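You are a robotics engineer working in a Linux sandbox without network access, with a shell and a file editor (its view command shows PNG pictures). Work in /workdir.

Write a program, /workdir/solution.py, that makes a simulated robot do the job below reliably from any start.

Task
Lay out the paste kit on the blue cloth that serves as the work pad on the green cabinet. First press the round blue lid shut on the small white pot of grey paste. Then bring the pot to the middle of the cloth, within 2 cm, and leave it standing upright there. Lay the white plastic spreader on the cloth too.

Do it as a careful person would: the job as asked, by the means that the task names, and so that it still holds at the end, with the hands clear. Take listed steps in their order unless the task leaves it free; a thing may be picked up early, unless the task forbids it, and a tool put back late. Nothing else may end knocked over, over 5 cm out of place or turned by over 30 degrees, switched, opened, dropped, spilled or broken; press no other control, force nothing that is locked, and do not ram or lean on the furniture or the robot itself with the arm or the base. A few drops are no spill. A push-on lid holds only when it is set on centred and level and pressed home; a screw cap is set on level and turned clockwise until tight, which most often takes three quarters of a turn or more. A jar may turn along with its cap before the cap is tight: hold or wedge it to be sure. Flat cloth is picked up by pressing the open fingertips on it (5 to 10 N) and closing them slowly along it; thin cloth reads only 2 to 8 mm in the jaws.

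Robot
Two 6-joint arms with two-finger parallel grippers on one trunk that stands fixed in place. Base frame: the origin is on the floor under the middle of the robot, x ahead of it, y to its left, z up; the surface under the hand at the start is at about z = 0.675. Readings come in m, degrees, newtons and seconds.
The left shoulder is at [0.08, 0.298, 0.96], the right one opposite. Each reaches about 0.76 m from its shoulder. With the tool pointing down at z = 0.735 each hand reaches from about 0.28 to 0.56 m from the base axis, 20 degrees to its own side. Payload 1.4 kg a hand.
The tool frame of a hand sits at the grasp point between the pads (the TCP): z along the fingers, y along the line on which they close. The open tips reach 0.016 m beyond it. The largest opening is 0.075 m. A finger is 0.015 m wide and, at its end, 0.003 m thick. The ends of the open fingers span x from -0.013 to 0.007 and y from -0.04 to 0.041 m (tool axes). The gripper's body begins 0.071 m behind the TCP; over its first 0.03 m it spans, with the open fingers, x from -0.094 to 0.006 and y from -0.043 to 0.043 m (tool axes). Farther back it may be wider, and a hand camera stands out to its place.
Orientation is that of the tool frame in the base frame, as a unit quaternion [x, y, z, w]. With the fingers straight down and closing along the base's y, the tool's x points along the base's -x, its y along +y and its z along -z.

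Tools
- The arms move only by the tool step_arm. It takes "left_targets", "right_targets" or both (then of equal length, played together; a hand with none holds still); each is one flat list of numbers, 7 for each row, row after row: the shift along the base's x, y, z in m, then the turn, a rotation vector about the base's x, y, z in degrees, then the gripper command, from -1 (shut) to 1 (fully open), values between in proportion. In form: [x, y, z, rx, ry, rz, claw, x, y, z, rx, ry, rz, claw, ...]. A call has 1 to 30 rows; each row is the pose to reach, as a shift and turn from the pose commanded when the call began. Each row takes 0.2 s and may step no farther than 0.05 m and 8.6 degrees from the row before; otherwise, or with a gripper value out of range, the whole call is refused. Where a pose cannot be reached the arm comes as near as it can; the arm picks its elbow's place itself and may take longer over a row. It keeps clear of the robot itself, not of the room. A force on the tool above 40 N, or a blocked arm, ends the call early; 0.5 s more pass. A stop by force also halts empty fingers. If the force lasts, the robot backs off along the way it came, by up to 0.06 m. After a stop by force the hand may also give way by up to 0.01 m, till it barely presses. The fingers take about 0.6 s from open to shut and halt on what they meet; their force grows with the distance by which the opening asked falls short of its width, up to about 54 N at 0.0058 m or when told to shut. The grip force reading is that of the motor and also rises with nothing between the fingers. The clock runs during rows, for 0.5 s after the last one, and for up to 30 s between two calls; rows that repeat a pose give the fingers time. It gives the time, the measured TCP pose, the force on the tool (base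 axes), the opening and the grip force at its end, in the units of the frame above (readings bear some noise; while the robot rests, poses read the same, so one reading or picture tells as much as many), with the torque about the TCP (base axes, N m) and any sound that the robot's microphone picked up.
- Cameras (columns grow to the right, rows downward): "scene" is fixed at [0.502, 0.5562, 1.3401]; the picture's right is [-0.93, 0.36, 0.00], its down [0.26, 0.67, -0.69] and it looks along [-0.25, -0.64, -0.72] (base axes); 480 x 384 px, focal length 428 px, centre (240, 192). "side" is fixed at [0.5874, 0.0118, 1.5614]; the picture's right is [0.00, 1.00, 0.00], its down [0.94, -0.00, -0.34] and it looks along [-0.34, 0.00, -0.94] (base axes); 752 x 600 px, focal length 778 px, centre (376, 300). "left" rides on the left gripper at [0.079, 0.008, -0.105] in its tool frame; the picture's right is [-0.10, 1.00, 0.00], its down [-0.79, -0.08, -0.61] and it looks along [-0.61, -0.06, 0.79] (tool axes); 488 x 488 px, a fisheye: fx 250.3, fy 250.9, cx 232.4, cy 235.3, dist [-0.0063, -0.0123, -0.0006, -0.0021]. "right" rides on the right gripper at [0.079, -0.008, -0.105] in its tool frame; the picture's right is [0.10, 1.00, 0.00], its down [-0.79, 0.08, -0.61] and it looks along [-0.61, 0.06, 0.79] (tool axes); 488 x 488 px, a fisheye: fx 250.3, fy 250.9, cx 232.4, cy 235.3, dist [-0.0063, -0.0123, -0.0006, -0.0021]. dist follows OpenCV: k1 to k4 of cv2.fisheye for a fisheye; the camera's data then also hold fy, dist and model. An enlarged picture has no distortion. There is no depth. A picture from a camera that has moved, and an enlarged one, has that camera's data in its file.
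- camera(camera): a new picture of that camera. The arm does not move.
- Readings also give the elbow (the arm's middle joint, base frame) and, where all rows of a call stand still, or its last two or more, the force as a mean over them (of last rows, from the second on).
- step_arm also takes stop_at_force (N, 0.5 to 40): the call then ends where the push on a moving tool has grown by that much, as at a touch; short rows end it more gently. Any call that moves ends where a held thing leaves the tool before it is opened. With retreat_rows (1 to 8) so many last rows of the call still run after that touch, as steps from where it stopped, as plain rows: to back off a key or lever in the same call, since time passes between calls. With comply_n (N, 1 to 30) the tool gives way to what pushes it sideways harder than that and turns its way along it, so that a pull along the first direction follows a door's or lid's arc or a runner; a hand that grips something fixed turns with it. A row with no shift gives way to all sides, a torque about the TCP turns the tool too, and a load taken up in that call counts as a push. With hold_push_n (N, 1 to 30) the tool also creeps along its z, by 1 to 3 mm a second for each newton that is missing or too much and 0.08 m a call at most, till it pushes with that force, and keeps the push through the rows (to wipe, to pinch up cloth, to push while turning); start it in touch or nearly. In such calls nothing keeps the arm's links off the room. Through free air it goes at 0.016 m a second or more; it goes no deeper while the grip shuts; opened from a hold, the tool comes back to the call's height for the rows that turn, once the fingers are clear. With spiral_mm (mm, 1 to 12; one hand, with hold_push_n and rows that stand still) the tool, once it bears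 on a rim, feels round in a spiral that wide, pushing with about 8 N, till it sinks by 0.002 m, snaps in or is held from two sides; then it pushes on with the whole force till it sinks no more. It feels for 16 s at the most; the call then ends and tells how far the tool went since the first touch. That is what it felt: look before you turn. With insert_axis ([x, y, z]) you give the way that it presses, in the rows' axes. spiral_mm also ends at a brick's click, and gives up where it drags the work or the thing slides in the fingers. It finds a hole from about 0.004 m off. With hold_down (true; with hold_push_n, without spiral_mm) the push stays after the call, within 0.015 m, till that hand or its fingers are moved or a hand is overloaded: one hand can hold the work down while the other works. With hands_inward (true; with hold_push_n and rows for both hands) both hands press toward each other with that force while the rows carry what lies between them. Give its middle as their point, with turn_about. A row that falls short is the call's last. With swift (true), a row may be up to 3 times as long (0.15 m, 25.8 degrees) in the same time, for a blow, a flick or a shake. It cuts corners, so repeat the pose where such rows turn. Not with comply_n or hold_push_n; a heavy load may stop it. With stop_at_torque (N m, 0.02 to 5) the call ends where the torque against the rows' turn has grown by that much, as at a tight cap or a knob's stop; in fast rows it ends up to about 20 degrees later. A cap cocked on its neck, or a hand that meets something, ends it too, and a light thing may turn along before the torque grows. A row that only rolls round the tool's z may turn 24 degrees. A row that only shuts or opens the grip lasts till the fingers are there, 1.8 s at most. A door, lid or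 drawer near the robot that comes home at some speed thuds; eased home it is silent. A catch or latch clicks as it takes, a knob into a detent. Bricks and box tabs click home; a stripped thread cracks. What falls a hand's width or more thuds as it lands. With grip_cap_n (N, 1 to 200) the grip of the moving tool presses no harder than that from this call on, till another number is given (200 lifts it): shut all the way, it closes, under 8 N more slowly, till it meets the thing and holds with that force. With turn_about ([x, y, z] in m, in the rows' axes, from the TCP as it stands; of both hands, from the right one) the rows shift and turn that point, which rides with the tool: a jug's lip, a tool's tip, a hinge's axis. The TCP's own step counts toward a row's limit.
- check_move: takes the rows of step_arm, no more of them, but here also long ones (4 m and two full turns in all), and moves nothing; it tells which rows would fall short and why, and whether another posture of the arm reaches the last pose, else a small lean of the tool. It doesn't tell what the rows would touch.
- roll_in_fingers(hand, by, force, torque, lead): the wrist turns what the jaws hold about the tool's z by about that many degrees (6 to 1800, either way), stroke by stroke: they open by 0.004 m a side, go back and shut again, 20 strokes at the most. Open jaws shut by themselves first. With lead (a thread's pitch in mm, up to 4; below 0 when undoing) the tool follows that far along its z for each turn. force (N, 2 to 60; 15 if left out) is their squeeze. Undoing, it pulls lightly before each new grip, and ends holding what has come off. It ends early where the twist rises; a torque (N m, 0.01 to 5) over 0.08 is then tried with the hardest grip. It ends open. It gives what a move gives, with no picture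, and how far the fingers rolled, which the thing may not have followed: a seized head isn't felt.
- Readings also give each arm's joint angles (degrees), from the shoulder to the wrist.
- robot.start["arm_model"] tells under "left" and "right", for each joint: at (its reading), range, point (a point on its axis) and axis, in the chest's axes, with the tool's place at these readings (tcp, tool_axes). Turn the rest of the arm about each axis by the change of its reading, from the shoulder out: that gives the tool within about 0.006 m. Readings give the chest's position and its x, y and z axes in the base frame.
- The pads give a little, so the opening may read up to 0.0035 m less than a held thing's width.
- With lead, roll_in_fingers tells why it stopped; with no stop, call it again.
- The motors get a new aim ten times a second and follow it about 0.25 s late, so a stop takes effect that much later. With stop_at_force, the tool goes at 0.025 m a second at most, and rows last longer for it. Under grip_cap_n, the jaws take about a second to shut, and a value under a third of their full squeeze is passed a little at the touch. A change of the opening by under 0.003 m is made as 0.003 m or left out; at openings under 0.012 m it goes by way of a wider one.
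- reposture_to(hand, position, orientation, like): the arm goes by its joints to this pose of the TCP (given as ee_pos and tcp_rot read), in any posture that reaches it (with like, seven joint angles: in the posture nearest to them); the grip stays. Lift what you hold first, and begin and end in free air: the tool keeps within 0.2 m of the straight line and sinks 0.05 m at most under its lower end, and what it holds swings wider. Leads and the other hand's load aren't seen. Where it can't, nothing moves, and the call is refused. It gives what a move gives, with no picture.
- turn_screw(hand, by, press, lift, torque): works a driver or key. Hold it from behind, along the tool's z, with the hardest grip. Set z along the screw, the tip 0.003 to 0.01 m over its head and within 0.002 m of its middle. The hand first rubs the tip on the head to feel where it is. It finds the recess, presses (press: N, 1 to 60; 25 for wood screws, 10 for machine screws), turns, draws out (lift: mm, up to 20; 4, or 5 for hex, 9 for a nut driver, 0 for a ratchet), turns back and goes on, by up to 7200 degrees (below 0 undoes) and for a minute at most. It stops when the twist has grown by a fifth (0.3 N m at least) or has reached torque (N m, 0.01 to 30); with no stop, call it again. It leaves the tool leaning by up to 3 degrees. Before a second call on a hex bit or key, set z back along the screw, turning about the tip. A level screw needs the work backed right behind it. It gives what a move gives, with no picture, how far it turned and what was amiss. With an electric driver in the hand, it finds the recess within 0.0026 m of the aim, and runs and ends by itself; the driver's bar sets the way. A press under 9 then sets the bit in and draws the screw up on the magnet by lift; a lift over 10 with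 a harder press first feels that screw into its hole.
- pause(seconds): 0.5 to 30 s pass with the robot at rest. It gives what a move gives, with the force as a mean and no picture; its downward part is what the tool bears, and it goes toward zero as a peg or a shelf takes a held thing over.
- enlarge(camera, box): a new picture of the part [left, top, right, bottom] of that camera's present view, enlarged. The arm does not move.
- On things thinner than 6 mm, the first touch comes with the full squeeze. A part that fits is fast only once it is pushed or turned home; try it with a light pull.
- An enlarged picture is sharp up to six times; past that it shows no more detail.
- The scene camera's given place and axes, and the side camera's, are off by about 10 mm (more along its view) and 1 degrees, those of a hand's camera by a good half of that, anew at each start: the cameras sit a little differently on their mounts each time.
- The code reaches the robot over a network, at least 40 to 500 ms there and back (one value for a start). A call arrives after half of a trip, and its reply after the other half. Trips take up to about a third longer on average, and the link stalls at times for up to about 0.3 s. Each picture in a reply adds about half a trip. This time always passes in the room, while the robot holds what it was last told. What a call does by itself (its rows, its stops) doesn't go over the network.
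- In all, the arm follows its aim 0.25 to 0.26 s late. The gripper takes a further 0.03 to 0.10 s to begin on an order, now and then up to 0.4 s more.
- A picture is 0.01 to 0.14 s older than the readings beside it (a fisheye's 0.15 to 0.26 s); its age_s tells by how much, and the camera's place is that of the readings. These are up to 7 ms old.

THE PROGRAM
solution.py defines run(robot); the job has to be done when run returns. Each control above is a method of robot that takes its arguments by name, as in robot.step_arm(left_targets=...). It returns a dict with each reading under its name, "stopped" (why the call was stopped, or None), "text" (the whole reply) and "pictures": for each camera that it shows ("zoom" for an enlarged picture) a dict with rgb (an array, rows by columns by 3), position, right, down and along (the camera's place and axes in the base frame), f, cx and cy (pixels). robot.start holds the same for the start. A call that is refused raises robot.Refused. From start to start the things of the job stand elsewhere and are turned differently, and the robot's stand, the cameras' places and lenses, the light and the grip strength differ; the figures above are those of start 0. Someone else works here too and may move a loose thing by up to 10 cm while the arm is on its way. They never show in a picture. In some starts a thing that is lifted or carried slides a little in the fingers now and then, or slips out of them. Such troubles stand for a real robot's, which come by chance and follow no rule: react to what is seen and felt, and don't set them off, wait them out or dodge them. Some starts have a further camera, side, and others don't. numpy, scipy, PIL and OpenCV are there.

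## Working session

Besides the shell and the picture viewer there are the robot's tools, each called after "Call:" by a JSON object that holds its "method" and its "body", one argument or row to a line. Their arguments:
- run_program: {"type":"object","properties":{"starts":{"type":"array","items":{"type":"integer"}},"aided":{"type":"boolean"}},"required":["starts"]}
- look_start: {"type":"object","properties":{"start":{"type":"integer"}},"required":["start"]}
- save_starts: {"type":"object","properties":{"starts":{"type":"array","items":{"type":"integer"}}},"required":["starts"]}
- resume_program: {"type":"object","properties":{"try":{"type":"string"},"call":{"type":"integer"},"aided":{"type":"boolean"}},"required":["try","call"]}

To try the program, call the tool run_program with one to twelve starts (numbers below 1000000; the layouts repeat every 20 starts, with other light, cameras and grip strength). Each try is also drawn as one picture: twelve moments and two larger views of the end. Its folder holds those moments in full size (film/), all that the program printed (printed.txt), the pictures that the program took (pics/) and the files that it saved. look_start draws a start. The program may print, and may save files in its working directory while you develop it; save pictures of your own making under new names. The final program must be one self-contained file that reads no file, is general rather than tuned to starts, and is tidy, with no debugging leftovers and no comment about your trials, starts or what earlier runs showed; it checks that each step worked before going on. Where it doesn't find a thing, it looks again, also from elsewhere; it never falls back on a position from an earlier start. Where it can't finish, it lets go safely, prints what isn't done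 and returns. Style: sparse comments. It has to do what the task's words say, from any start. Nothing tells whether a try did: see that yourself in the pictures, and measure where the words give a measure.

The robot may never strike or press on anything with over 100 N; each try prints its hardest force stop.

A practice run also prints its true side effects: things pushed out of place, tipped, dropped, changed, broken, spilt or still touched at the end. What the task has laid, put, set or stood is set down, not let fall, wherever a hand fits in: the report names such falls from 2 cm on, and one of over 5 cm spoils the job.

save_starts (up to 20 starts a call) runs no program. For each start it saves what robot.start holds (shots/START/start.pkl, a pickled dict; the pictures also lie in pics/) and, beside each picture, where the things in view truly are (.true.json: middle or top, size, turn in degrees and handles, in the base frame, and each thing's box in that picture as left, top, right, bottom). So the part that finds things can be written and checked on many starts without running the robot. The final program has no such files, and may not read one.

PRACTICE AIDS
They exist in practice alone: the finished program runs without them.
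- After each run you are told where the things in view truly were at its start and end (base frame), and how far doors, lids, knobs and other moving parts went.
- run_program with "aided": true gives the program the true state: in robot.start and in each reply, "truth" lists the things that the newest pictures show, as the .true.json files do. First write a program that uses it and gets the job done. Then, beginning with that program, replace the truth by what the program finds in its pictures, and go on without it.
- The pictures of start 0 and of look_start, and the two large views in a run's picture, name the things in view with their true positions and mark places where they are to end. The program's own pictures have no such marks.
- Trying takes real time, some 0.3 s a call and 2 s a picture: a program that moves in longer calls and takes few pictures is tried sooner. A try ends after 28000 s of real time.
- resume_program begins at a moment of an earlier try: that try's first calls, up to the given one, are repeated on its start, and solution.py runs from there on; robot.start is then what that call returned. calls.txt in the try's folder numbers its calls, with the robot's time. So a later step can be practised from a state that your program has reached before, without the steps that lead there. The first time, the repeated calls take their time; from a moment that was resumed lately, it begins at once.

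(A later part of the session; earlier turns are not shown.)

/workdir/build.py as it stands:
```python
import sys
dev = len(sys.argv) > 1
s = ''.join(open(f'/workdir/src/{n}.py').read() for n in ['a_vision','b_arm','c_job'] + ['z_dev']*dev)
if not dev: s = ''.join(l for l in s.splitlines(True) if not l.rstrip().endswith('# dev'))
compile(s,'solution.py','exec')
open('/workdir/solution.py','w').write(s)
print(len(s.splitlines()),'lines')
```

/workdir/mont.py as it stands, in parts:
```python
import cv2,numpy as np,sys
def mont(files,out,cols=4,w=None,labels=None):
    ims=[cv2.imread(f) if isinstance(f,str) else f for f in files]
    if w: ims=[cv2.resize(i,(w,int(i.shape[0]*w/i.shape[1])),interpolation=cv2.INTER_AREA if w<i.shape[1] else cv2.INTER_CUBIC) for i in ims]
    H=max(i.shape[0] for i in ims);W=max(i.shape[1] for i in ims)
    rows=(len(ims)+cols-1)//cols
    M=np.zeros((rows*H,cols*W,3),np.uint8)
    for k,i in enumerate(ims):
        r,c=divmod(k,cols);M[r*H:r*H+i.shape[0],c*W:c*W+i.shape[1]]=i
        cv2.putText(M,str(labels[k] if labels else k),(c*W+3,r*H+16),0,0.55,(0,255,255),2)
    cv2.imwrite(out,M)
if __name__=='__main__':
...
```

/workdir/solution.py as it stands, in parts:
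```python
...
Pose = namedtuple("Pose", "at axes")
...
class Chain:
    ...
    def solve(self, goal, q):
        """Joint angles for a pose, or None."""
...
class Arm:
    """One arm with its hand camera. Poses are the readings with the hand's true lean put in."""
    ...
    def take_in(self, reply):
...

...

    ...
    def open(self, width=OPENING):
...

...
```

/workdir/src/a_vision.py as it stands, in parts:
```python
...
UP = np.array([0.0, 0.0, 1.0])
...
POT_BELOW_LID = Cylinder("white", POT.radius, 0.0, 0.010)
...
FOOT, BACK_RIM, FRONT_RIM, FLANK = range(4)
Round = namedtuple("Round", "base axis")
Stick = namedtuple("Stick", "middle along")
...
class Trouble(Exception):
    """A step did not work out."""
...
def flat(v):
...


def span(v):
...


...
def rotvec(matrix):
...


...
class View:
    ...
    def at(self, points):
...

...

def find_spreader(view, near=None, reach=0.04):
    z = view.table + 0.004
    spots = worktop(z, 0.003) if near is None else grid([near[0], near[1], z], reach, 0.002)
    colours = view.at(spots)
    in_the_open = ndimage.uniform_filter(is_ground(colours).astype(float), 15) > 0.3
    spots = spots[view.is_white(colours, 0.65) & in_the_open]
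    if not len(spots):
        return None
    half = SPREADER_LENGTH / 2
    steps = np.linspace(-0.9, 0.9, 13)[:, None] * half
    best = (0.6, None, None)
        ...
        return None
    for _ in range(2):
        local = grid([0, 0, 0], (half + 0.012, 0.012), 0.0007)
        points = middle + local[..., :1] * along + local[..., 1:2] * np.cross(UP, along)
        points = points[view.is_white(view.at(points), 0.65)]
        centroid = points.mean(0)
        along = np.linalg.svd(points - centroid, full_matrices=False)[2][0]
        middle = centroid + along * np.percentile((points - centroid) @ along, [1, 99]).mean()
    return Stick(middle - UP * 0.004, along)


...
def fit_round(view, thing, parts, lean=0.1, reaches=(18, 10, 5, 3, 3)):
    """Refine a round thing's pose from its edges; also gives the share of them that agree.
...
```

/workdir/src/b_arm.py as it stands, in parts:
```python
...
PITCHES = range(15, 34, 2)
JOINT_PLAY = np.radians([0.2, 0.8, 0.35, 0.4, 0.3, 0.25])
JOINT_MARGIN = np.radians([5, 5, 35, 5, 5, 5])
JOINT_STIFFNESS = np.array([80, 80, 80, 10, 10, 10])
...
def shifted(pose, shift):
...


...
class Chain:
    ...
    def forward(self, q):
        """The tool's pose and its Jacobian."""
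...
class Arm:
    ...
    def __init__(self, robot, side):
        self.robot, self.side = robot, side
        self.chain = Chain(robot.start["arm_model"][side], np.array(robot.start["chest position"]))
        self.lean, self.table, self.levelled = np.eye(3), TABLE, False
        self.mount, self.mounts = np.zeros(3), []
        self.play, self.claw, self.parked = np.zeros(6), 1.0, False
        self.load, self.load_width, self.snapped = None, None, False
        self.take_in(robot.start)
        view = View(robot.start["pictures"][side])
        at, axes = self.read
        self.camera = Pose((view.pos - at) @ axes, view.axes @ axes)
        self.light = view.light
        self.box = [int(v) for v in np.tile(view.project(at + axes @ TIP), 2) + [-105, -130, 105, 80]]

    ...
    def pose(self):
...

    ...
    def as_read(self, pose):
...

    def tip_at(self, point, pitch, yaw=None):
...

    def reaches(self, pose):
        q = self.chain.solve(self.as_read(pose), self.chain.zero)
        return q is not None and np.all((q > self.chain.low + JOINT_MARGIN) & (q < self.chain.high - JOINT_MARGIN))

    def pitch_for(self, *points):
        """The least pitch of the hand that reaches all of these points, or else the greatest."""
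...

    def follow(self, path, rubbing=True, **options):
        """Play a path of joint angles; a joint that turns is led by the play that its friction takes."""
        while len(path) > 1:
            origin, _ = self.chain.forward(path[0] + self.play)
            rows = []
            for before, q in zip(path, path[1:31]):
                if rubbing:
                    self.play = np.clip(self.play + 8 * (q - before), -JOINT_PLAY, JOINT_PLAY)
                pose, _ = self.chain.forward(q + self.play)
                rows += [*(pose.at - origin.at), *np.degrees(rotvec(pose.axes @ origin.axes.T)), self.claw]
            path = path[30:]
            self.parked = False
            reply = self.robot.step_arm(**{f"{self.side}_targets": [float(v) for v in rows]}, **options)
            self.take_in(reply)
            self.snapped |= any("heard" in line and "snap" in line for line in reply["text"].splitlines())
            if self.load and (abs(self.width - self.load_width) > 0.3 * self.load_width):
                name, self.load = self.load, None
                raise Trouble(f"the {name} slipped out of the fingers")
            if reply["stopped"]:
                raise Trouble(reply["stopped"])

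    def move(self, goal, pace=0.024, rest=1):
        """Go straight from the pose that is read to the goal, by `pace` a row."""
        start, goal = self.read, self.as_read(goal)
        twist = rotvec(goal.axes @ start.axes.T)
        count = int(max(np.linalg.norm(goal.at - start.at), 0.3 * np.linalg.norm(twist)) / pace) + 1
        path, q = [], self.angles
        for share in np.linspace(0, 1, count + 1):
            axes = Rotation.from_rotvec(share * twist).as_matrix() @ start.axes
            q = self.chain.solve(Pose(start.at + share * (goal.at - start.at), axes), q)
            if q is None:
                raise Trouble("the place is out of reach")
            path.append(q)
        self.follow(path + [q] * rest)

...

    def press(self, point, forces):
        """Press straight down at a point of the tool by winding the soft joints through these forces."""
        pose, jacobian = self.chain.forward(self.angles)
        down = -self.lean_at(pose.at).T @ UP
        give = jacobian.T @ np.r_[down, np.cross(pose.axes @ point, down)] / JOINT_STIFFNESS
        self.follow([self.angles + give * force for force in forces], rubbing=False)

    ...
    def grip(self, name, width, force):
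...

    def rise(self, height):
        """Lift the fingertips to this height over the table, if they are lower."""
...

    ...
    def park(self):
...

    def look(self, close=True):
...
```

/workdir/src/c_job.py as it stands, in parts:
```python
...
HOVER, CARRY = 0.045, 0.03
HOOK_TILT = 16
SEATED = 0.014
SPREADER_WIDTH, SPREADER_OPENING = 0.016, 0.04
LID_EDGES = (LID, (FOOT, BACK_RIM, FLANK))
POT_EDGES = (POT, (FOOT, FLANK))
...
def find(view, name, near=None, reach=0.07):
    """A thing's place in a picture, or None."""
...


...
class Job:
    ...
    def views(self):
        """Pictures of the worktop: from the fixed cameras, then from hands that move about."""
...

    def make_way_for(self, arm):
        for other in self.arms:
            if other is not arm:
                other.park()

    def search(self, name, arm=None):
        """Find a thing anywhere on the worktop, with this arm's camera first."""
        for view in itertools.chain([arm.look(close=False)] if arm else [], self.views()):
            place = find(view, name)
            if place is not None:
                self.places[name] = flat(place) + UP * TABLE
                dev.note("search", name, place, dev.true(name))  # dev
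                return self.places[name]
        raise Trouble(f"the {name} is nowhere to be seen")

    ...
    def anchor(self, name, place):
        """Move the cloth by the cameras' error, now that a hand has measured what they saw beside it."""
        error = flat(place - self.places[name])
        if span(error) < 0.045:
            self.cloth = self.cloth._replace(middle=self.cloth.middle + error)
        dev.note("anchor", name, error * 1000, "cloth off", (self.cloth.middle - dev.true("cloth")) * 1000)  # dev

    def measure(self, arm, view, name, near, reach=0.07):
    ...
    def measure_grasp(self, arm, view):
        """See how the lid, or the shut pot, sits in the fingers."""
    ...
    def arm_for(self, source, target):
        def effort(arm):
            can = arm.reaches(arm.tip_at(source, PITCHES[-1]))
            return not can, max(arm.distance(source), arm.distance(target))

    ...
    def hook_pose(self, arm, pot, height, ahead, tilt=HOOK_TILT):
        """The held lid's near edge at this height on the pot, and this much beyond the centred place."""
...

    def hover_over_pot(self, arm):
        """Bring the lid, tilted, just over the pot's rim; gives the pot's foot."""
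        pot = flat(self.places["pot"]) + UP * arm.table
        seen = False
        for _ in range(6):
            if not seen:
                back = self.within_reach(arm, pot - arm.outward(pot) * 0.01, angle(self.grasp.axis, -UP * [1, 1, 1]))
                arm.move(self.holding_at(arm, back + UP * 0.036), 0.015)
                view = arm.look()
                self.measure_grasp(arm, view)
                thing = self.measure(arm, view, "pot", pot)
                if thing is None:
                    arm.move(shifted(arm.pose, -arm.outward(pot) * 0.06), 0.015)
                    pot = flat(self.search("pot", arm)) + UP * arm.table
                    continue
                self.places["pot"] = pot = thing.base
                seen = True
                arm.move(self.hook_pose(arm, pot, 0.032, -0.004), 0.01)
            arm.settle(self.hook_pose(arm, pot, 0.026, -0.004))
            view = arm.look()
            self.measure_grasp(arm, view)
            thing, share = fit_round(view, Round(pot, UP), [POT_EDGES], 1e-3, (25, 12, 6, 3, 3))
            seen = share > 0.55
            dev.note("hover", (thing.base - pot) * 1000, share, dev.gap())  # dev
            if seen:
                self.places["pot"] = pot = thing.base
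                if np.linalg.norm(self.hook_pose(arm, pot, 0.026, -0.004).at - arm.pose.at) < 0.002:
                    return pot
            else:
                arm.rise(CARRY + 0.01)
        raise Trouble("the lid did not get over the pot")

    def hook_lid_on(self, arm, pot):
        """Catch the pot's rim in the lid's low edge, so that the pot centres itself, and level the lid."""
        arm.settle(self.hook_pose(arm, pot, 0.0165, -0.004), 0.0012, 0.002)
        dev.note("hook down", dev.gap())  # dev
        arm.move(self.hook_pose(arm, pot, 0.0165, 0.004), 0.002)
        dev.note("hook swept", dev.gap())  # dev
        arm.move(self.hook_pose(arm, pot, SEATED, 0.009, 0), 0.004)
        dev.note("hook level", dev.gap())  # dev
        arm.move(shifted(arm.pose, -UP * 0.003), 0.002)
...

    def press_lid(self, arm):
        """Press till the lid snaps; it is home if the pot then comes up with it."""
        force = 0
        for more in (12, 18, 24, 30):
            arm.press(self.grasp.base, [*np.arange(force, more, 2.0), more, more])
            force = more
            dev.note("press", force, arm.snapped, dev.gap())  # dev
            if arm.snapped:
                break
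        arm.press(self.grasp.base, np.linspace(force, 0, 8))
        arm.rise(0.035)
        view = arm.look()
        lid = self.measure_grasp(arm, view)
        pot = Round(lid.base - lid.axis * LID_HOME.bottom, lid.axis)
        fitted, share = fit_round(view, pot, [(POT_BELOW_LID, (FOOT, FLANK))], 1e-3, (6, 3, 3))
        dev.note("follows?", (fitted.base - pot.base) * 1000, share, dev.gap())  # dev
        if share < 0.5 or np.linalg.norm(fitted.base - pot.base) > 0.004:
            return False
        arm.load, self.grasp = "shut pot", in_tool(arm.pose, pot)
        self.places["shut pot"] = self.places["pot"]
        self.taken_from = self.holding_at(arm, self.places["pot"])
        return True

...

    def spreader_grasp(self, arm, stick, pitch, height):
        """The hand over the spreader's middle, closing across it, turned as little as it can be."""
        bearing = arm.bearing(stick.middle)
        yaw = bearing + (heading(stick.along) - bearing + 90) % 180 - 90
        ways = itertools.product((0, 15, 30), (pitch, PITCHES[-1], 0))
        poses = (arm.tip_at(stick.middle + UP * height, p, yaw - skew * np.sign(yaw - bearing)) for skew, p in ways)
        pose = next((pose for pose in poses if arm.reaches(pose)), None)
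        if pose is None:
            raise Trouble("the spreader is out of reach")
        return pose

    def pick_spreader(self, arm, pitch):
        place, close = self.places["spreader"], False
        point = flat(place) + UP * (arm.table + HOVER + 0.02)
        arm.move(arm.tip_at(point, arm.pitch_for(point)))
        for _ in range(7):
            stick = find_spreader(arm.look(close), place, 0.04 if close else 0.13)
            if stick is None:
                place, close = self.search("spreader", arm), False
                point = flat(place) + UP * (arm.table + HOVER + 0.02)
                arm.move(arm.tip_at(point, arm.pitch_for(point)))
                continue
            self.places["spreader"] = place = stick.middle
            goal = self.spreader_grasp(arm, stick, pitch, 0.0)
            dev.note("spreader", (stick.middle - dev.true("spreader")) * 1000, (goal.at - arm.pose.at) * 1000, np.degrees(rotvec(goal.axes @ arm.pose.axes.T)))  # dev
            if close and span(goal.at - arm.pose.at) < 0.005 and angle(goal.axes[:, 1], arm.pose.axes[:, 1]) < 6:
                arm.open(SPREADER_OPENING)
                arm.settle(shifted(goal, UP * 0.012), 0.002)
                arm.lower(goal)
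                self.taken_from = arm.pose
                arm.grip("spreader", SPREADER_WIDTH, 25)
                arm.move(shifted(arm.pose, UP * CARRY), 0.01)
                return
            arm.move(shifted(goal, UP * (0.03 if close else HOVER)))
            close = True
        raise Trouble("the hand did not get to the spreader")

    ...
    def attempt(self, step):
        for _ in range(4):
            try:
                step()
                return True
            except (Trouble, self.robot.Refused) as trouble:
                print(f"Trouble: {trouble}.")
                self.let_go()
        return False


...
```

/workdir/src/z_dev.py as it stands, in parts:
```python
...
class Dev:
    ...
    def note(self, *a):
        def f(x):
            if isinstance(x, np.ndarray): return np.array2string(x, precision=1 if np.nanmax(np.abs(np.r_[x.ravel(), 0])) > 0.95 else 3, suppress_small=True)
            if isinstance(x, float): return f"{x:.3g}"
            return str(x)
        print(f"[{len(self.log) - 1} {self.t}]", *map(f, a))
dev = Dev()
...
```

View /workdir/v/m.png

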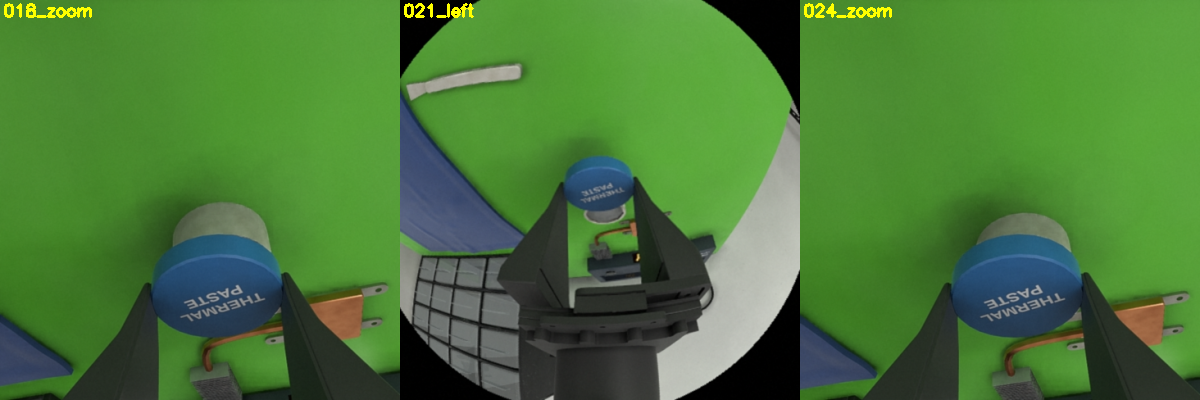

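```bash
cd /workdir && cat > lag.py <<'E'
import pickle,sys
from solution import *
np.set_printoptions(precision=2,suppress=True,linewidth=200)
log=pickle.load(open(sys.argv[1]+'/log.pkl','rb'))
class R: pass
r=R();r.start=log[0][2];a=Arm(r,'left')
cmd=a.read;q=a.chain.solve(a.read,a.angles);qc=q
lo,hi=int(sys.argv[2]),int(sys.argv[3])
for i,(n,k,rep) in enumerate(log):
    if n!='step_arm' or 'left_targets' not in k: continue
    row=np.array(k['left_targets']).reshape(-1,7)[-1]
    cmd=Pose(cmd.at+row[:3],Rotation.from_rotvec(np.radians(row[3:6])).as_matrix()@cmd.axes)
    a.take_in(rep);q1=a.chain.solve(a.read,a.angles);qc1=a.chain.solve(cmd,a.angles)
    if lo<=i<=hi: print(i,'dcmd',np.degrees(qc1-qc),'dq',np.degrees(q1-q),'lag',np.degrees(qc1-q1))
    q,qc=q1,qc1
E
python3 lag.py runs/007_start0 1 66
```

```text
1 dcmd [-11.47  -2.08  13.48 -11.75   0.74  -5.95] dq [-11.12  -1.72  13.04 -11.4    0.55  -5.73] lag [-0.35 -0.37  0.43 -0.35  0.2  -0.22]
6 dcmd [ 24.64  31.52  -1.83 -43.89  -0.12   0.12] dq [ 24.1   30.34  -0.81 -44.36  -0.19   0.37] lag [ 0.19  0.81 -0.59  0.12  0.26 -0.47]
8 dcmd [-1.05  5.53 -0.24 -5.34 -1.75 -0.52] dq [-0.63  6.01 -0.82 -4.63 -1.1  -0.83] lag [-0.23  0.32  0.   -0.59 -0.39 -0.16]
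10 dcmd [-0.26  4.32  1.26 -5.56 -0.06  0.83] dq [-0.24  4.12  0.83 -5.57 -0.26  0.14] lag [-0.26  0.52  0.44 -0.59 -0.19  0.52]
12 dcmd [-0. -0.  0. -0. -0. -0.] dq [-0.14 -0.01  0.04 -0.04 -0.07  0.46] lag [-0.12  0.53  0.4  -0.54 -0.12  0.06]
13 dcmd [-0.   -6.37  0.15  5.39  0.   -0.  ] dq [ 0.02 -5.    0.65  4.46 -0.01  0.02] lag [-0.14 -0.84 -0.1   0.39 -0.11  0.04]
14 dcmd [ -9.67   9.47 -18.71  10.1    0.76  -0.22] dq [ -9.58   8.23 -18.8   10.43   0.57  -0.35] lag [-0.23  0.39 -0.01  0.06  0.08  0.18]
16 dcmd [ -0.06 -11.46  20.62 -10.85  -0.14  -0.51] dq [ -0.11 -10.12  20.06 -10.16   0.     0.01] lag [-0.17 -0.94  0.55 -0.63 -0.07 -0.33]
19 dcmd [ -0.09  11.35 -19.87  10.25  -1.36   0.  ] dq [ -0.12   9.47 -18.37   9.08  -0.87  -0.23] lag [-0.14  0.94 -0.95  0.55 -0.56 -0.1 ]
21 dcmd [ -0.1  -11.35  20.5  -10.84  -0.02  -0.15] dq [-0.1  -9.51 19.33 -9.95 -0.23  0.05] lag [-0.15 -0.9   0.21 -0.35 -0.36 -0.3 ]
24 dcmd [  0.53  11.18 -20.25  10.65   0.87   0.74] dq [  0.29   9.52 -19.57  10.17   0.18   0.27] lag [ 0.09  0.75 -0.46  0.14  0.34  0.17]
26 dcmd [ -0.5  -11.34  20.45 -10.81  -0.23  -0.59] dq [ -0.29  -9.75  19.98 -10.68   0.07  -0.3 ] lag [-0.12 -0.83  0.01  0.    0.04 -0.13]
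29 dcmd [  0.48  11.5  -20.84  11.36  -0.54   0.63] dq [  0.31   9.88 -19.8   10.25  -0.17   0.34] lag [ 0.05  0.78 -1.02  1.11 -0.33  0.17]
31 dcmd [ -0.5  -11.38  20.51 -10.83  -0.03  -0.59] dq [-0.32 -9.75 19.27 -9.51 -0.09 -0.31] lag [-0.13 -0.85  0.22 -0.21 -0.27 -0.12]
34 dcmd [  0.46  11.29 -20.2   10.58   0.73   0.58] dq [  0.22   9.74 -19.64  10.35   0.14   0.19] lag [ 0.12  0.7  -0.34  0.02  0.32  0.27]
36 dcmd [ -0.51 -11.34  20.47 -10.82  -0.26  -0.6 ] dq [ -0.17  -9.63  19.47 -10.16   0.11  -0.07] lag [-0.21 -1.    0.66 -0.64 -0.05 -0.26]
39 dcmd [  0.36  11.18 -20.1   10.53  -0.55   0.24] dq [  0.14   9.38 -18.75   9.34  -0.32   0.07] lag [ 0.01  0.79 -0.69  0.55 -0.29 -0.09]
41 dcmd [ -0.44 -11.31  20.4  -10.79  -0.03  -0.33] dq [-0.22 -9.41 19.1  -9.68  0.07 -0.11] lag [-0.21 -1.11  0.6  -0.56 -0.39 -0.3 ]
44 dcmd [ 0.  0. -0.  0.  0.  0.] dq [ 0.   -0.01  0.03 -0.02  0.    0.  ] lag [-0.21 -1.09  0.57 -0.54 -0.39 -0.3 ]
45 dcmd [10.41  3.65 -3.38  1.57  1.2  -0.09] dq [ 9.96  2.06 -2.76  1.2   0.74 -0.27] lag [ 0.24  0.5  -0.04 -0.18  0.07 -0.13]
46 dcmd [ 0.05  0.62  0.8  -1.88 -0.73  0.69] dq [-0.03  0.47  0.34 -1.72 -0.55  0.15] lag [ 0.32  0.65  0.42 -0.34 -0.12  0.41]
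47 dcmd [ 0.08  0.72 -0.95  0.71  1.01  0.03] dq [ 0.25  0.79 -0.15  0.3   0.87  0.39] lag [ 0.15  0.58 -0.38  0.07  0.02  0.06]
48 dcmd [-0.57  0.73 -0.12 -1.63 -1.07 -0.85] dq [-0.26  0.83 -0.71 -0.54 -0.62 -0.53] lag [-0.16  0.48  0.22 -1.02 -0.44 -0.26]
49 dcmd [ 0.49  0.37  1.27 -0.91  0.76  0.68] dq [ 0.19  0.23  1.15 -1.5   0.05  0.05] lag [ 0.15  0.62  0.34 -0.43  0.28  0.37]
50 dcmd [-0.49  0.92 -1.32 -0.14  0.11  0.13] dq [-0.22  0.85 -0.7   0.02  0.33  0.21] lag [-0.13  0.69 -0.27 -0.59  0.06  0.29]
51 dcmd [ 0.52  0.63  0.32 -0.67 -0.82 -0.58] dq [ 0.29  0.6   0.1  -1.23 -0.35 -0.02] lag [ 0.1   0.72 -0.05 -0.03 -0.41 -0.28]
52 dcmd [-0.57  0.66 -0.41 -0.02  0.73 -0.06] dq [-0.31  0.78 -0.2  -0.18  0.23 -0.1 ] lag [-0.16  0.6  -0.27  0.13  0.08 -0.24]
53 dcmd [ 0.55  0.64 -0.02 -0.51 -0.7   0.33] dq [ 0.29  0.42 -0.17  0.06 -0.12  0.08] lag [ 0.1   0.82 -0.12 -0.45 -0.5   0.02]
54 dcmd [-0.55  0.62  0.78 -0.9   0.15 -0.34] dq [-0.24  0.04  0.07 -0.34 -0.01 -0.12] lag [-0.22  1.4   0.59 -1.01 -0.34 -0.2 ]
55 dcmd [ 0.   -2.02  0.09  1.12 -0.    0.  ] dq [-0.07 -0.18  0.18 -0.26 -0.1  -0.08] lag [-0.14 -0.44  0.5   0.37 -0.24 -0.13]
56 dcmd [-0.  0. -0. -0.  0. -0.] dq [ 0.03 -0.09  0.13  0.22  0.09  0.03] lag [-0.17 -0.36  0.37  0.15 -0.32 -0.16]
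57 dcmd [ -0.   -10.53  -1.1   10.93   0.    -0.  ] dq [ -0.14 -10.    -0.3   10.86  -0.11  -0.02] lag [-0.03 -0.88 -0.43  0.22 -0.22 -0.14]
58 dcmd [ 0.  0. -0.  0. -0. -0.] dq [ 0.02 -0.11  0.03  0.08  0.01  0.02] lag [-0.06 -0.77 -0.46  0.14 -0.22 -0.16]
62 dcmd [ 0.55  0.38 -0.02 -1.84  0.69  0.83] dq [ 0.3   0.   -0.23 -1.49  0.39  0.59] lag [ 0.2  -0.39 -0.25 -0.21  0.08  0.07]
64 dcmd [ 0.13  6.99 -0.15 -4.48 -0.8  -0.75] dq [ 0.01  5.88  0.2  -4.6  -0.42 -0.5 ] lag [ 0.33  0.73 -0.59 -0.09 -0.3  -0.18]
66 dcmd [ 0.18  4.55 -0.1  -4.94  0.89  0.77] dq [ 0.26  4.74 -0.51 -4.3   0.44  0.32] lag [ 0.25  0.54 -0.18 -0.74  0.16  0.27]
```

```bash
cd /workdir && python3 - <<'E'
p='src/b_arm.py'
s=open(p).read()
s=s.replace("JOINT_PLAY = np.radians([0.2, 0.8, 0.35, 0.4, 0.3, 0.25])","JOINT_PLAY = np.radians([0.13, 0.7, 0.3, 0.3, 0.22, 0.18])")
s=s.replace("""        self.take_in(robot.start)
        view""","""        self.take_in(robot.start)
        self.aim = self.angles
        view""")
s=s.replace("""            if self.load and (abs(""","""            if reply["stopped"]:
                self.aim = self.angles
            if self.load and (abs(""")
a=s.index("    def move(self");b=s.index("    def press(self")
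s=s[:a]+'''    def move(self, goal, pace=0.024, gain=0.5):
        """Go straight to the goal, by `pace` a row, making up for a share (`gain`) of the last miss."""
        reached = self.chain.solve(self.read, self.angles)
        q = self.aim + gain * ((self.angles if reached is None else reached) - self.aim)
        start, goal = self.chain.forward(q)[0], self.as_read(goal)
        twist = rotvec(goal.axes @ start.axes.T)
        count = int(max(np.linalg.norm(goal.at - start.at), 0.3 * np.linalg.norm(twist)) / pace) + 1
        path = []
        for share in np.linspace(0, 1, count + 1):
            axes = Rotation.from_rotvec(share * twist).as_matrix() @ start.axes
            q = self.chain.solve(Pose(start.at + share * (goal.at - start.at), axes), q)
            if q is None:
                raise Trouble("the place is out of reach")
            path.append(q)
        self.aim = q
        self.follow(path + [q])

    def settle(self, goal, within=0.0015, pace=0.006):
        for _ in range(5):
            self.move(goal, pace)
            if np.linalg.norm(self.pose.at - goal.at) < within:
                break
        dev.note("  settle", _ + 1, (self.pose.at - goal.at) * 1000, np.degrees(rotvec(self.pose.axes @ goal.axes.T)))  # dev

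    def lower(self, goal):
        """Go down to the goal, or a little past it, till something bears the hand; then ease off."""
        for height in np.arange(self.pose.at[2] - goal.at[2] - 0.008, -0.025, -0.004):
            self.move(shifted(goal, UP * height), 0.003, gain=0)
            rest = self.pose.at[2] - goal.at[2]
            dev.note("  lower", height * 1000, (self.pose.at - goal.at) * 1000)  # dev
            if rest - height > 0.005:
                self.move(shifted(goal, UP * (rest - 0.002)), 0.003, gain=0)
                dev.note("  eased", (self.pose.at - goal.at) * 1000)  # dev
                return
        raise Trouble("nothing was felt under the hand")

'''+s[b:]
open(p,'w').write(s)

p='src/c_job.py'
s=open(p).read()
a=s.index("    def hover_over_pot");b=s.index("    def press_lid")
s=s[:a]+'''    def hover_over_pot(self, arm):
        """Bring the lid, tilted, just over the pot's rim; gives the pot's foot."""
        pot, sure = flat(self.places["pot"]) + UP * arm.table, False
        for _ in range(8):
            if sure:
                arm.settle(self.hook_pose(arm, pot, 0.026, -HOOK_GAP))
            else:
                arm.rise(CARRY + 0.008)
                arm.move(self.hook_pose(arm, pot, 0.032, 0.005), 0.015)
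            view = arm.look()
            self.measure_grasp(arm, view)
            guess = pot if sure else find(view, "pot", pot)
            thing, share = None, 0.0
            if guess is not None:
                thing, share = fit_round(view, Round(guess, UP), [POT_EDGES], 1e-3, (25, 12, 6, 3, 3))
                dev.note("hover", (guess - pot) * 1000, (thing.base - pot) * 1000, share, dev.gap())  # dev
            if share < 0.6 or abs(thing.base[2] - arm.table) > 0.012:
                pot, sure = flat(self.search("pot", arm)) + UP * arm.table, False
                continue
            self.places["pot"] = pot = thing.base
            miss = self.hook_pose(arm, pot, 0.026, -HOOK_GAP).at - arm.pose.at
            if np.linalg.norm(miss) < 0.004:
                return pot
            sure = span(miss) < 0.02
        raise Trouble("the lid did not get over the pot")

    def hook_lid_on(self, arm, pot):
        """Catch the pot's rim in the lid's low edge, so that the pot centres itself, and level the lid."""
        arm.settle(self.hook_pose(arm, pot, 0.016, -HOOK_GAP), 0.002, 0.002)
        dev.note("hook down", dev.gap())  # dev
        arm.move(self.hook_pose(arm, pot, 0.016, 0.004), 0.002)
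        dev.note("hook swept", (arm.pose.at - self.hook_pose(arm, pot, 0.016, 0.004).at) * 1000, dev.gap())  # dev
        arm.move(self.hook_pose(arm, pot, SEATED - 0.001, 0.010, 0), 0.004)
        dev.note("hook level", (arm.pose.at - self.hook_pose(arm, pot, SEATED, 0.01, 0).at) * 1000, dev.gap())  # dev
        arm.press(self.grasp.base, [0, 2, 4, 4])
        view = arm.look()
        lid = self.measure_grasp(arm, view)
        under = flat(lid.base) + UP * pot[2]
        thing, share = fit_round(view, Round(under, UP), [(POT_BELOW_LID, (FOOT, FLANK))], 1e-3)
        self.places["pot"] = thing.base if share > 0.5 else under
        gap = lid.base - thing.base
        dev.note("seated?", gap * 1000, share, np.degrees(lid.axis[:2]), dev.gap(), arm.snapped)  # dev
        arm.press(self.grasp.base, [4, 2, 0])
        return share > 0.5 and gap[2] < SEATED + 0.0025 and span(gap) < 0.003

'''+s[b:]
s=s.replace("HOOK_TILT = 16","HOOK_TILT, HOOK_GAP = 16, 0.006")
s=s.replace('''        for view in itertools.chain([arm.look(close=False)] if arm else [], self.views()):
''','''        for view in itertools.chain(self.own_views(arm) if arm else [], self.views()):
''')
s=s.replace('''    def make_way_for(''','''    def own_views(self, arm):
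        """A wide picture from the hand, which then gets out of the way."""
        yield arm.look(close=False)
        if arm.load:
            arm.rise(CARRY + 0.008)
            arm.move(shifted(self.taken_from, UP * (CARRY + 0.004)), 0.015)
        else:
            arm.park()

    def make_way_for(''')
s=s.replace('''            self.cloth = self.cloth._replace(middle=self.cloth.middle + error)
''','''            self.cloth = self.cloth._replace(middle=self.cloth.middle + error)
            self.places["pot"] = self.places["pot"] + error
''')
open(p,'w').write(s)
E
python3 build.py dev
```

```text
1070 lines
```

Call:
{"method": "run_program", "body": {
  "starts": [0],
  "aided": true
}}

```text
start 0: the program ran to its end; ended at 200 s after 132 calls; force stops 0; side effects: none; picture: runs/008_start0/film.png
truly, at the start (base frame, m): thermal paste pot middle [0.523, 0.227, 0.685], turned 37.0 degrees; microfibre cloth middle [0.451, -0.061, 0.678], its own corners [[0.286, 0.108, 0.678], [0.283, -0.215, 0.679], [0.606, -0.223, 0.678], [0.608, 0.1, 0.68]], 100% lying open; plastic paste spreader middle [0.35, 0.161, 0.678], turned 68.0 degrees; paste pot lid middle [0.44, 0.17, 0.68], turned -90.0 degrees; laptop processor middle [0.676, -0.092, 0.761], turned -90.0 degrees; top second small parts cabinet drawer middle [0.715, -0.092, 0.923], slid to 0.0 (shut 0.0, open 0.125); top left small parts cabinet drawer middle [0.715, 0.005, 0.923], slid to 0.0 (shut 0.0, open 0.125); second second small parts cabinet drawer middle [0.715, -0.092, 0.85], slid to 0.0 (shut 0.0, open 0.125); wireless card middle [0.681, 0.005, 0.761], turned -90.0 degrees; second left small parts cabinet drawer middle [0.715, 0.005, 0.85], slid to 0.0 (shut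 0.0, open 0.125); top third small parts cabinet drawer middle [0.715, -0.189, 0.923], slid to 0.0 (shut 0.0, open 0.125); second third small parts cabinet drawer middle [0.715, -0.189, 0.85], slid to 0.0 (shut 0.0, open 0.125); third second small parts cabinet drawer middle [0.715, -0.092, 0.777], slid to 0.0 (shut 0.0, open 0.125); third left small parts cabinet drawer middle [0.715, 0.005, 0.777], slid to 0.0 (shut 0.0, open 0.125); copper heat sink middle [0.635, 0.241, 0.68], turned -90.0 degrees; laptop processor middle [0.716, -0.092, 0.761], turned -90.0 degrees
truly, at the end (base frame, m): thermal paste pot middle [0.453, -0.064, 0.69], turned 5.0 degrees; microfibre cloth middle [0.451, -0.061, 0.678], its own corners [[0.286, 0.108, 0.678], [0.283, -0.215, 0.679], [0.606, -0.223, 0.678], [0.608, 0.1, 0.68]], 100% lying open; plastic paste spreader middle [0.359, 0.158, 0.678], turned 69.0 degrees; paste pot lid middle [0.453, -0.064, 0.698], turned -115.0 degrees; top right small parts cabinet drawer middle [0.715, -0.286, 0.923], slid to 0.0 (shut 0.0, open 0.125); second right small parts cabinet drawer middle [0.715, -0.286, 0.85], slid to 0.0 (shut 0.0, open 0.125); copper heat sink middle [0.635, 0.241, 0.68], turned -90.0 degrees; top third small parts cabinet drawer middle [0.715, -0.189, 0.923], slid to 0.0 (shut 0.0, open 0.125); second third small parts cabinet drawer middle [0.715, -0.189, 0.85], slid to 0.0 (shut 0.0, open 0.125); third right small parts cabinet drawer middle [0.715, -0.286, 0.777], slid to 0.0 (shut 0.0, open 0.125); third third small parts cabinet drawer middle [0.715, -0.189, 0.777], slid to 0.0 (shut 0.0, open 0.125)
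truly, parts that move: top second small parts cabinet drawer slides from 0 (shut) to 125 (open) mm: 0 at the start, 0 to 0 on the way, 0 at the end; top left small parts cabinet drawer slides from 0 (shut) to 125 (open) mm: 0 at the start, 0 to 0 on the way, 0 at the end; second second small parts cabinet drawer slides from 0 (shut) to 125 (open) mm: 0 at the start, 0 to 0 on the way, 0 at the end; second left small parts cabinet drawer slides from 0 (shut) to 125 (open) mm: 0 at the start, 0 to 0 on the way, 0 at the end; top third small parts cabinet drawer slides from 0 (shut) to 125 (open) mm: 0 at the start, 0 to 0 on the way, 0 at the end; second third small parts cabinet drawer slides from 0 (shut) to 125 (open) mm: 0 at the start, 0 to 0 on the way, 0 at the end; third second small parts cabinet drawer slides from 0 (shut) to 125 (open) mm: 0 at the start, 0 to 0 on the way, 0 at the end; third left small parts cabinet drawer slides from 0 (shut) to 125 (open) mm: 0 at the start, 0 to 0 on the way, 0 at the end
[-2.5 -2.1  2.4] 0.258
[51 79.2] spreader [ 5.1 16.1  0. ] [ -2.1  -6.6 -35.2] [-0.282  0.393 -0.19 ]
[53 80.8]   tips [-2.2 -2.1  2.4] 0.0914
[53 80.8] spreader [ 5.6 18.5  0. ] [  1.5   3.  -26.9] [ 0.088 -0.361 -0.055]
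[55 84.3]   settle 1 [-0.682 -0.715 -0.759] [0.217 0.042 0.119]
[56 85.8]   lower 3.24 [0.1 1.  7.7]
[57 87.2]   lower -0.759 [0.5 0.7 7.4]
[58 88.7]   eased [0.6 1.3 8.8]
[59 91.9]   grip 0.0088
Trouble: the fingers missed the spreader.
[66 100.4] search spreader [0.338 0.158 0.675] [0.352 0.16  0.675]
[69 104.5] spreader [ 0.9 12.2  0. ] [ 11.    9.3 -67. ] [16.3 -7.2 12.8]
[71 107.0]   tips [-3.4 -2.3  3.3] 0.0279
[71 107.0] spreader [ 6.  18.8  0. ] [  7.1   6.9 -41.7] [ 0.396 -0.354 -0.362]
[73 108.6]   tips [-2.8 -2.1  2.9] 0.202
[73 108.6] spreader [ 5.2 16.4  0. ] [ -2.4  -4.3 -35. ] [-0.313  0.525  0.019]
[77 115.8]   settle 3 [-0.324 -0.229 -0.059] [-0.011  0.094 -0.039]
[78 117.4]   lower 3.94 [0.7 1.8 7.7]
[79 118.8]   lower -0.0586 [1.  1.5 7.5]
[80 120.1]   eased [1.3 1.6 8.5]
[81 123.3]   grip 0.0088
Trouble: the fingers missed the spreader.
[88 131.4] search spreader [0.341 0.158 0.675] [0.354 0.159 0.675]
[91 135.5] spreader [ 1.5 12.2  0. ] [  9.3  10.6 -67.6] [16.7 -6.8 13.8]
[93 138.0]   tips [-3.2 -2.1  2.8] 0.206
[93 138.0] spreader [ 6.4 18.5  0. ] [  5.2   6.5 -41.9] [ 0.459 -0.027 -0.508]
[95 139.6]   tips [-2.6 -2.2  2.6] 0.194
[95 139.6] spreader [ 5.5 16.1  0. ] [ -2.8  -3.8 -35.2] [-0.38   0.435  0.026]
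[98 145.7]   settle 2 [-0.3 -1.6 -0.3] [-0.109  0.118 -0.032]
[99 147.2]   lower 3.74 [0.9 0.1 7.6]
[100 148.6]   lower -0.259 [0.8 0.1 7.3]
[101 149.9]   eased [1.2 0.2 8.6]
[102 153.1]   grip 0.0088
Trouble: the fingers missed the spreader.
[109 161.2] search spreader [0.343 0.157 0.675] [0.356 0.159 0.675]
[112 165.4] spreader [ 1.5 11.7  0. ] [  9.6  10.5 -66.8] [16.4 -7.1 13.9]
[114 167.8]   tips [-3.  -2.1  2.5] 0.447
[114 167.8] spreader [ 5.8 17.1  0. ] [  4.2   5.7 -41. ] [ 0.29  -0.066 -0.055]
[116 169.4]   tips [-2.7 -2.1  2.6] 0.0811
[116 169.4] spreader [ 5.  15.6  0. ] [ -2.8  -4.2 -34.6] [-0.401  0.391  0.112]
[118 171.0]   tips [-2.8 -2.1  2.8] 0.189
[118 171.0] spreader [ 5.4 17.4  0. ] [ -1.7  -1.3 -33.3] [-0.365  0.351  0.145]
[121 177.1]   settle 2 [ 0.754 -0.055 -0.659] [0.111 0.022 0.166]
[122 178.6]   lower 3.34 [0.6 0.  7.7]
[123 180.0]   lower -0.659 [0.8 0.  7.5]
[124 181.5]   eased [1.2 0.1 8.5]
[125 184.7]   grip 0.0088
Trouble: the fingers missed the spreader.
not done lay_spreader
```

```bash
cd /workdir && head -66 runs/008_start0/printed.txt | cut -c1-200; ls runs/008_start0/pics | grep png | head -30 | tr '\n' ' '
```

```text
[3 4.8] survey 1 lid [   7.8 -231.6    4. ] 1 true [  11. -231.    3.]
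[4 4.8] survey 2 lid [   7.1 -236.3    4. ] 0.0562 true [  11. -231.    3.]
[5 4.8] search pot [0.518 0.228 0.675] [0.523 0.227 0.675]
[7 9.7]   tips [ 5.6 -5.6  1.3] 0.487
[7 9.7]   measure lid [ 0.5 -3.5  0.1] [0.2 1.1] 0.967 from [-0.705  0.433 -0.054]
[7 9.7] anchor lid [2.9 0.6 0. ] cloth off [-2.4 -2.7  1. ]
[7 9.7] pick lid 15 0.065 [ 5.6 -1.   1.5] true [  7.6  -0.1 -65.6]
[9 11.5]   tips [ 6.  -5.4  2.2] 0.333
[9 11.5]   measure lid [ 1.  -0.  -0.2] [0.017 0.206] 0.978 from [-1.2  0.5  0.2]
[9 11.5] pick lid 15 0.03 [-1.9  1.7  1. ] true [ -0.1   0.6 -30.9]
[10 13.9]   settle 1 [-0.797 -0.127  0.024] [ 0.038 -0.036 -0.18 ]
[11 13.9]   tips [ 6.3 -5.7  2.2] 0.747
[11 13.9]   measure lid [ 1.  -0.  -0.6] [-0.293  0.065] 0.935 from [-3.6  1.8  0.5]
[11 13.9] pick lid 15 0 [ 0.857 -0.54  -0.512] true [ 2.8 -1.5 -1.8]
[12 16.7]   grip 0.0476
[16 21.8]   grasp [-0.179 -0.294  0.55 ] [ 0.042 -0.353  0.027] 0.826
[16 21.8] hover [2.8 0.5 0. ] [3.  0.4 1.9] 1 | true lid-pot [-2 -2 38] tilt 16 0 pot [0.523, 0.227, 0.685]
[18 24.8]   settle 2 [-0.1  1.1 -0.8] [ 0.061  0.081 -0.064]
[19 24.8]   grasp [ 0.091 -0.026 -0.04 ] [0.141 0.098 0.035] 0.815
[19 24.8] hover [0. 0. 0.] [0.289 0.257 0.558] 0.979 | true lid-pot [-10   3  32] tilt 16 0 pot [0.523, 0.227, 0.685]
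[21 28.3]   settle 2 [1.1 0.3 0.2] [-0.014 -0.222  0.122]
[21 28.3] hook down | true lid-pot [-8  2 24] tilt 16 0 pot [0.523, 0.227, 0.685]
[22 30.3] hook swept [-1.2 -1.  -1.6] | true lid-pot [-2  1 22] tilt 15 0 pot [0.524, 0.227, 0.685]
[23 35.4] hook level [-1.1 -0.2 -0.6] | true lid-pot [ 0  0 15] tilt 0 0 pot [0.531, 0.227, 0.685]
[25 36.8]   grasp [-0.463  0.08  -0.009] [ 0.47  -0.457 -0.007] 0.837
[25 36.8] seated? [ 0.9 -0.2 12.8] 0.854 [ 0.846 -0.537] | true lid-pot [-1  0 14] tilt 1 0 pot [0.531, 0.227, 0.685] False
[27 40.5]    !! ['heard: snap'] None
[27 40.5] press 12 True | true lid-pot [ 0  0 13] tilt 0 0 pot [0.531, 0.227, 0.685]
[30 44.0]   grasp [-0.119  0.041  0.121] [ 0.058 -0.047 -0.002] 0.859
[30 44.0] follows? [-0.846  0.114  0.788] 0.833 | true lid-pot [ 0  0 13] tilt 1 1 pot [0.528, 0.228, 0.7]
[32 49.6]   grasp [-0.242  0.203 -0.354] [ 0.791 -0.832 -0.006] 0.593
[33 51.3]   settle 1 [ 0.379  0.012 -0.285] [0.023 0.171 0.202]
[34 52.9]   lower 3.71 [ 1.  -0.7  4.7]
[35 54.2]   lower -0.285 [ 1.3 -0.5  3.1]
[36 55.6]   lower -4.29 [ 3.6 -3.   2.3]
[37 56.9]   eased [ 3.2 -2.8  3.5]
[40 61.5]   tips [ 5.8 -5.4  2. ] 0.401
[40 61.5]   measure shut pot [ 1.1 -1.3  2.6] [ 0.496 -0.256] 0.836 from [ 6.4 -6.2 -8.3]
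[43 68.1] survey 1 shut pot [-4.2  2.4  0. ] 1 true [-2.  3. -2.]
[44 68.1] survey 2 shut pot [-4.6 -0.2  0. ] 0.0571 true [-2.  3. -2.]
[45 68.1] search spreader [0.347 0.159 0.675] [0.35  0.161 0.675]
[47 75.2] spreader [-2.5 10.7  0. ] [ -0.2   8.8 -66.9] [16.3 -7.8 14.2]
[49 77.6]   tips [-3.2 -2.3  2.4] 0.5
[49 77.6] spreader [ 7.  19.6  0. ] [ 10.5   8.  -41.6] [ 0.254 -0.461 -0.685]
[51 79.2]   tips [-2.5 -2.1  2.4] 0.258
[51 79.2] spreader [ 5.1 16.1  0. ] [ -2.1  -6.6 -35.2] [-0.282  0.393 -0.19 ]
[53 80.8]   tips [-2.2 -2.1  2.4] 0.0914
[53 80.8] spreader [ 5.6 18.5  0. ] [  1.5   3.  -26.9] [ 0.088 -0.361 -0.055]
[55 84.3]   settle 1 [-0.682 -0.715 -0.759] [0.217 0.042 0.119]
[56 85.8]   lower 3.24 [0.1 1.  7.7]
[57 87.2]   lower -0.759 [0.5 0.7 7.4]
[58 88.7]   eased [0.6 1.3 8.8]
[59 91.9]   grip 0.0088
Trouble: the fingers missed the spreader.
[66 100.4] search spreader [0.338 0.158 0.675] [0.352 0.16  0.675]
[69 104.5] spreader [ 0.9 12.2  0. ] [ 11.    9.3 -67. ] [16.3 -7.2 12.8]
[71 107.0]   tips [-3.4 -2.3  3.3] 0.0279
[71 107.0] spreader [ 6.  18.8  0. ] [  7.1   6.9 -41.7] [ 0.396 -0.354 -0.362]
[73 108.6]   tips [-2.8 -2.1  2.9] 0.202
[73 108.6] spreader [ 5.2 16.4  0. ] [ -2.4  -4.3 -35. ] [-0.313  0.525  0.019]
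[77 115.8]   settle 3 [-0.324 -0.229 -0.059] [-0.011  0.094 -0.039]
[78 117.4]   lower 3.94 [0.7 1.8 7.7]
[79 118.8]   lower -0.0586 [1.  1.5 7.5]
[80 120.1]   eased [1.3 1.6 8.5]
[81 123.3]   grip 0.0088
Trouble: the fingers missed the spreader.
000_left.png 000_right.png 000_scene.png 000_side.png 003_side.png 005_scene.png 006_side.png 008_zoom.png 011_zoom.png 013_zoom.png 020_zoom.png 023_zoom.png 031_zoom.png 037_zoom.png 040_zoom.png 050_zoom.png 054_side.png 055_scene.png 056_side.png 059_right.png 061_zoom.png 063_zoom.png 066_zoom.png 081_side.png 082_scene.png 085_right.png 088_zoom.png 090_zoom.png 107_side.png 108_scene.png 
```

```bash
cd /workdir && python3 mont.py v/m.png 4 300 runs/008_start0/pics/{020,023,031,037,040,050,061,066}_zoom.png
```

```text
(no output)
```

View /workdir/v/m.png

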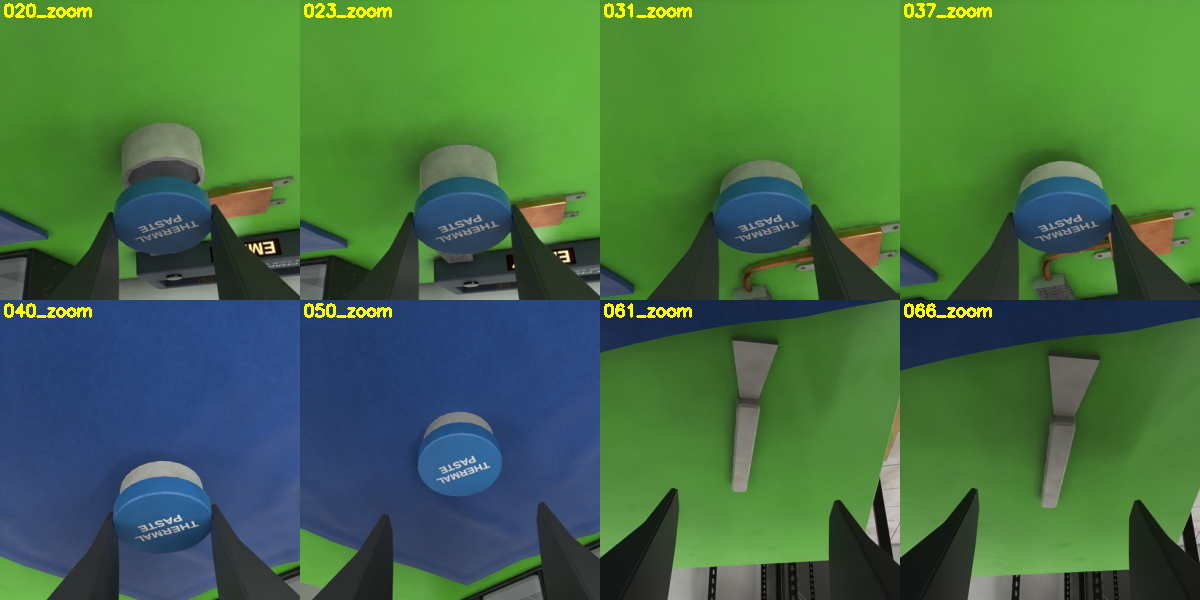

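```bash
cd /workdir && python3 - <<'E'
p='src/c_job.py'
s=open(p).read()
s=s.replace("SPREADER_WIDTH, SPREADER_OPENING = 0.016, 0.04","HANDLE_WIDTH, HANDLE_OFFSET, SPREADER_OPENING = 0.010, 0.012, 0.04")
s=s.replace('arm.grip("spreader", SPREADER_WIDTH, 25)','arm.grip("spreader", HANDLE_WIDTH, 25)')
s=s.replace("can = arm.reaches(arm.tip_at(source, PITCHES[-1]))","can = arm.reaches(arm.tip_at(source, arm.pitch_for(source)))")
s=s.replace("arm.tip_at(stick.middle + UP * height, p,","arm.tip_at(stick.middle - stick.along * HANDLE_OFFSET, p,")
s=s.replace("def spreader_grasp(self, arm, stick, pitch, height)","def spreader_grasp(self, arm, stick, pitch)")
s=s.replace("self.spreader_grasp(arm, stick, pitch, 0.0)","self.spreader_grasp(arm, stick, pitch)")
open(p,'w').write(s)
p='src/a_vision.py'
s=open(p).read()
s=s.replace("""    return Stick(middle - UP * 0.004, along)""","""    lengthwise = (points - middle) @ along
    blade_ahead = (lengthwise > 0.6 * half).sum() > (lengthwise < -0.6 * half).sum()
    return Stick(middle - UP * 0.004, along if blade_ahead else -along)""")
s=s.replace("""def find_spreader(view, near=None, reach=0.04):
""","""def find_spreader(view, near=None, reach=0.04):
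    \"\"\"The spreader's middle and the direction from its handle to its blade.\"\"\"
""")
open(p,'w').write(s)
p='src/b_arm.py'
s=open(p).read()
s=s.replace("if self.load and (abs(self.width - self.load_width) > 0.3 * self.load_width):","if self.load and self.width < 0.5 * self.load_width:")
open(p,'w').write(s)
p='src/z_dev.py'
s=open(p).read()
s=s.replace("""        print(f"[{len(self.log) - 1} {self.t}]", *map(f, a))""","""        with open("notes.txt", "a") as o: print(f"[{len(self.log) - 1} {self.t}]", *map(f, a), file=o)""")
open(p,'w').write(s)
s=open('src/c_job.py').read()
s=s.replace("""                print(f"Trouble: {trouble}.")
""","""                print(f"Trouble: {trouble}.")
                dev.note("TROUBLE", trouble)  # dev
""")
open('src/c_job.py','w').write(s)
E
python3 build.py dev; python3 - <<'E'
import pickle,time
from solution import *
np.set_printoptions(precision=0,suppress=True,linewidth=200)
class R: pass
r=R();r.start=pickle.load(open(f'/workdir/shots/0/start.pkl','rb'))
a=Arm(r,'left')
for d in (0.2,0.22,0.25,0.28,0.3,0.32,0.35):
    for p in (0,15,31,45):
        q=a.chain.solve(a.tip_at(np.array([0.06+d,0.3,0.68]),p),a.chain.zero)
        print(d,p,None if q is None else np.degrees(q)[1:4],end=' | ')
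    print()
E
```

```text
1074 lines
0.2 0 [ 35. 141.   4.] | 0.2 15 [ 30. 157. -22.] | 0.2 31 [ 40. 172. -63.] | 0.2 45 None | 
0.22 0 [ 37. 136.   7.] | 0.22 15 [ 31. 153. -18.] | 0.22 31 [ 37. 168. -56.] | 0.22 45 None | 
0.25 0 [ 40. 128.  12.] | 0.25 15 [ 33. 145. -13.] | 0.25 31 [ 35. 161. -48.] | 0.25 45 None | 
0.28 0 [ 43. 120.  17.] | 0.28 15 [ 35. 138.  -8.] | 0.28 31 [ 35. 155. -41.] | 0.28 45 [ 50. 164. -79.] | 
0.3 0 [ 45. 115.  20.] | 0.3 15 [ 37. 133.  -5.] | 0.3 31 [ 36. 150. -37.] | 0.3 45 [ 47. 160. -73.] | 
0.32 0 [ 48. 109.  23.] | 0.32 15 [ 39. 128.  -2.] | 0.32 31 [ 37. 145. -33.] | 0.32 45 [ 46. 156. -67.] | 
0.35 0 [52. 99. 28.] | 0.35 15 [ 43. 120.   3.] | 0.35 31 [ 39. 138. -28.] | 0.35 45 [ 45. 149. -60.] | 
```

```bash
cd /workdir && python3 - <<'E'
p='src/b_arm.py'
s=open(p).read()
s=s.replace("JOINT_MARGIN = np.radians([5, 5, 35, 5, 5, 5])","LOW_MARGIN, HIGH_MARGIN = np.radians([[5, 5, 35, 5, 5, 5], [5, 5, 12, 5, 5, 5]])")
s=s.replace("(q > self.chain.low + JOINT_MARGIN) & (q < self.chain.high - JOINT_MARGIN)","(q > self.chain.low + LOW_MARGIN) & (q < self.chain.high - HIGH_MARGIN)")
open(p,'w').write(s)
E
python3 build.py dev
```

```text
1074 lines
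```

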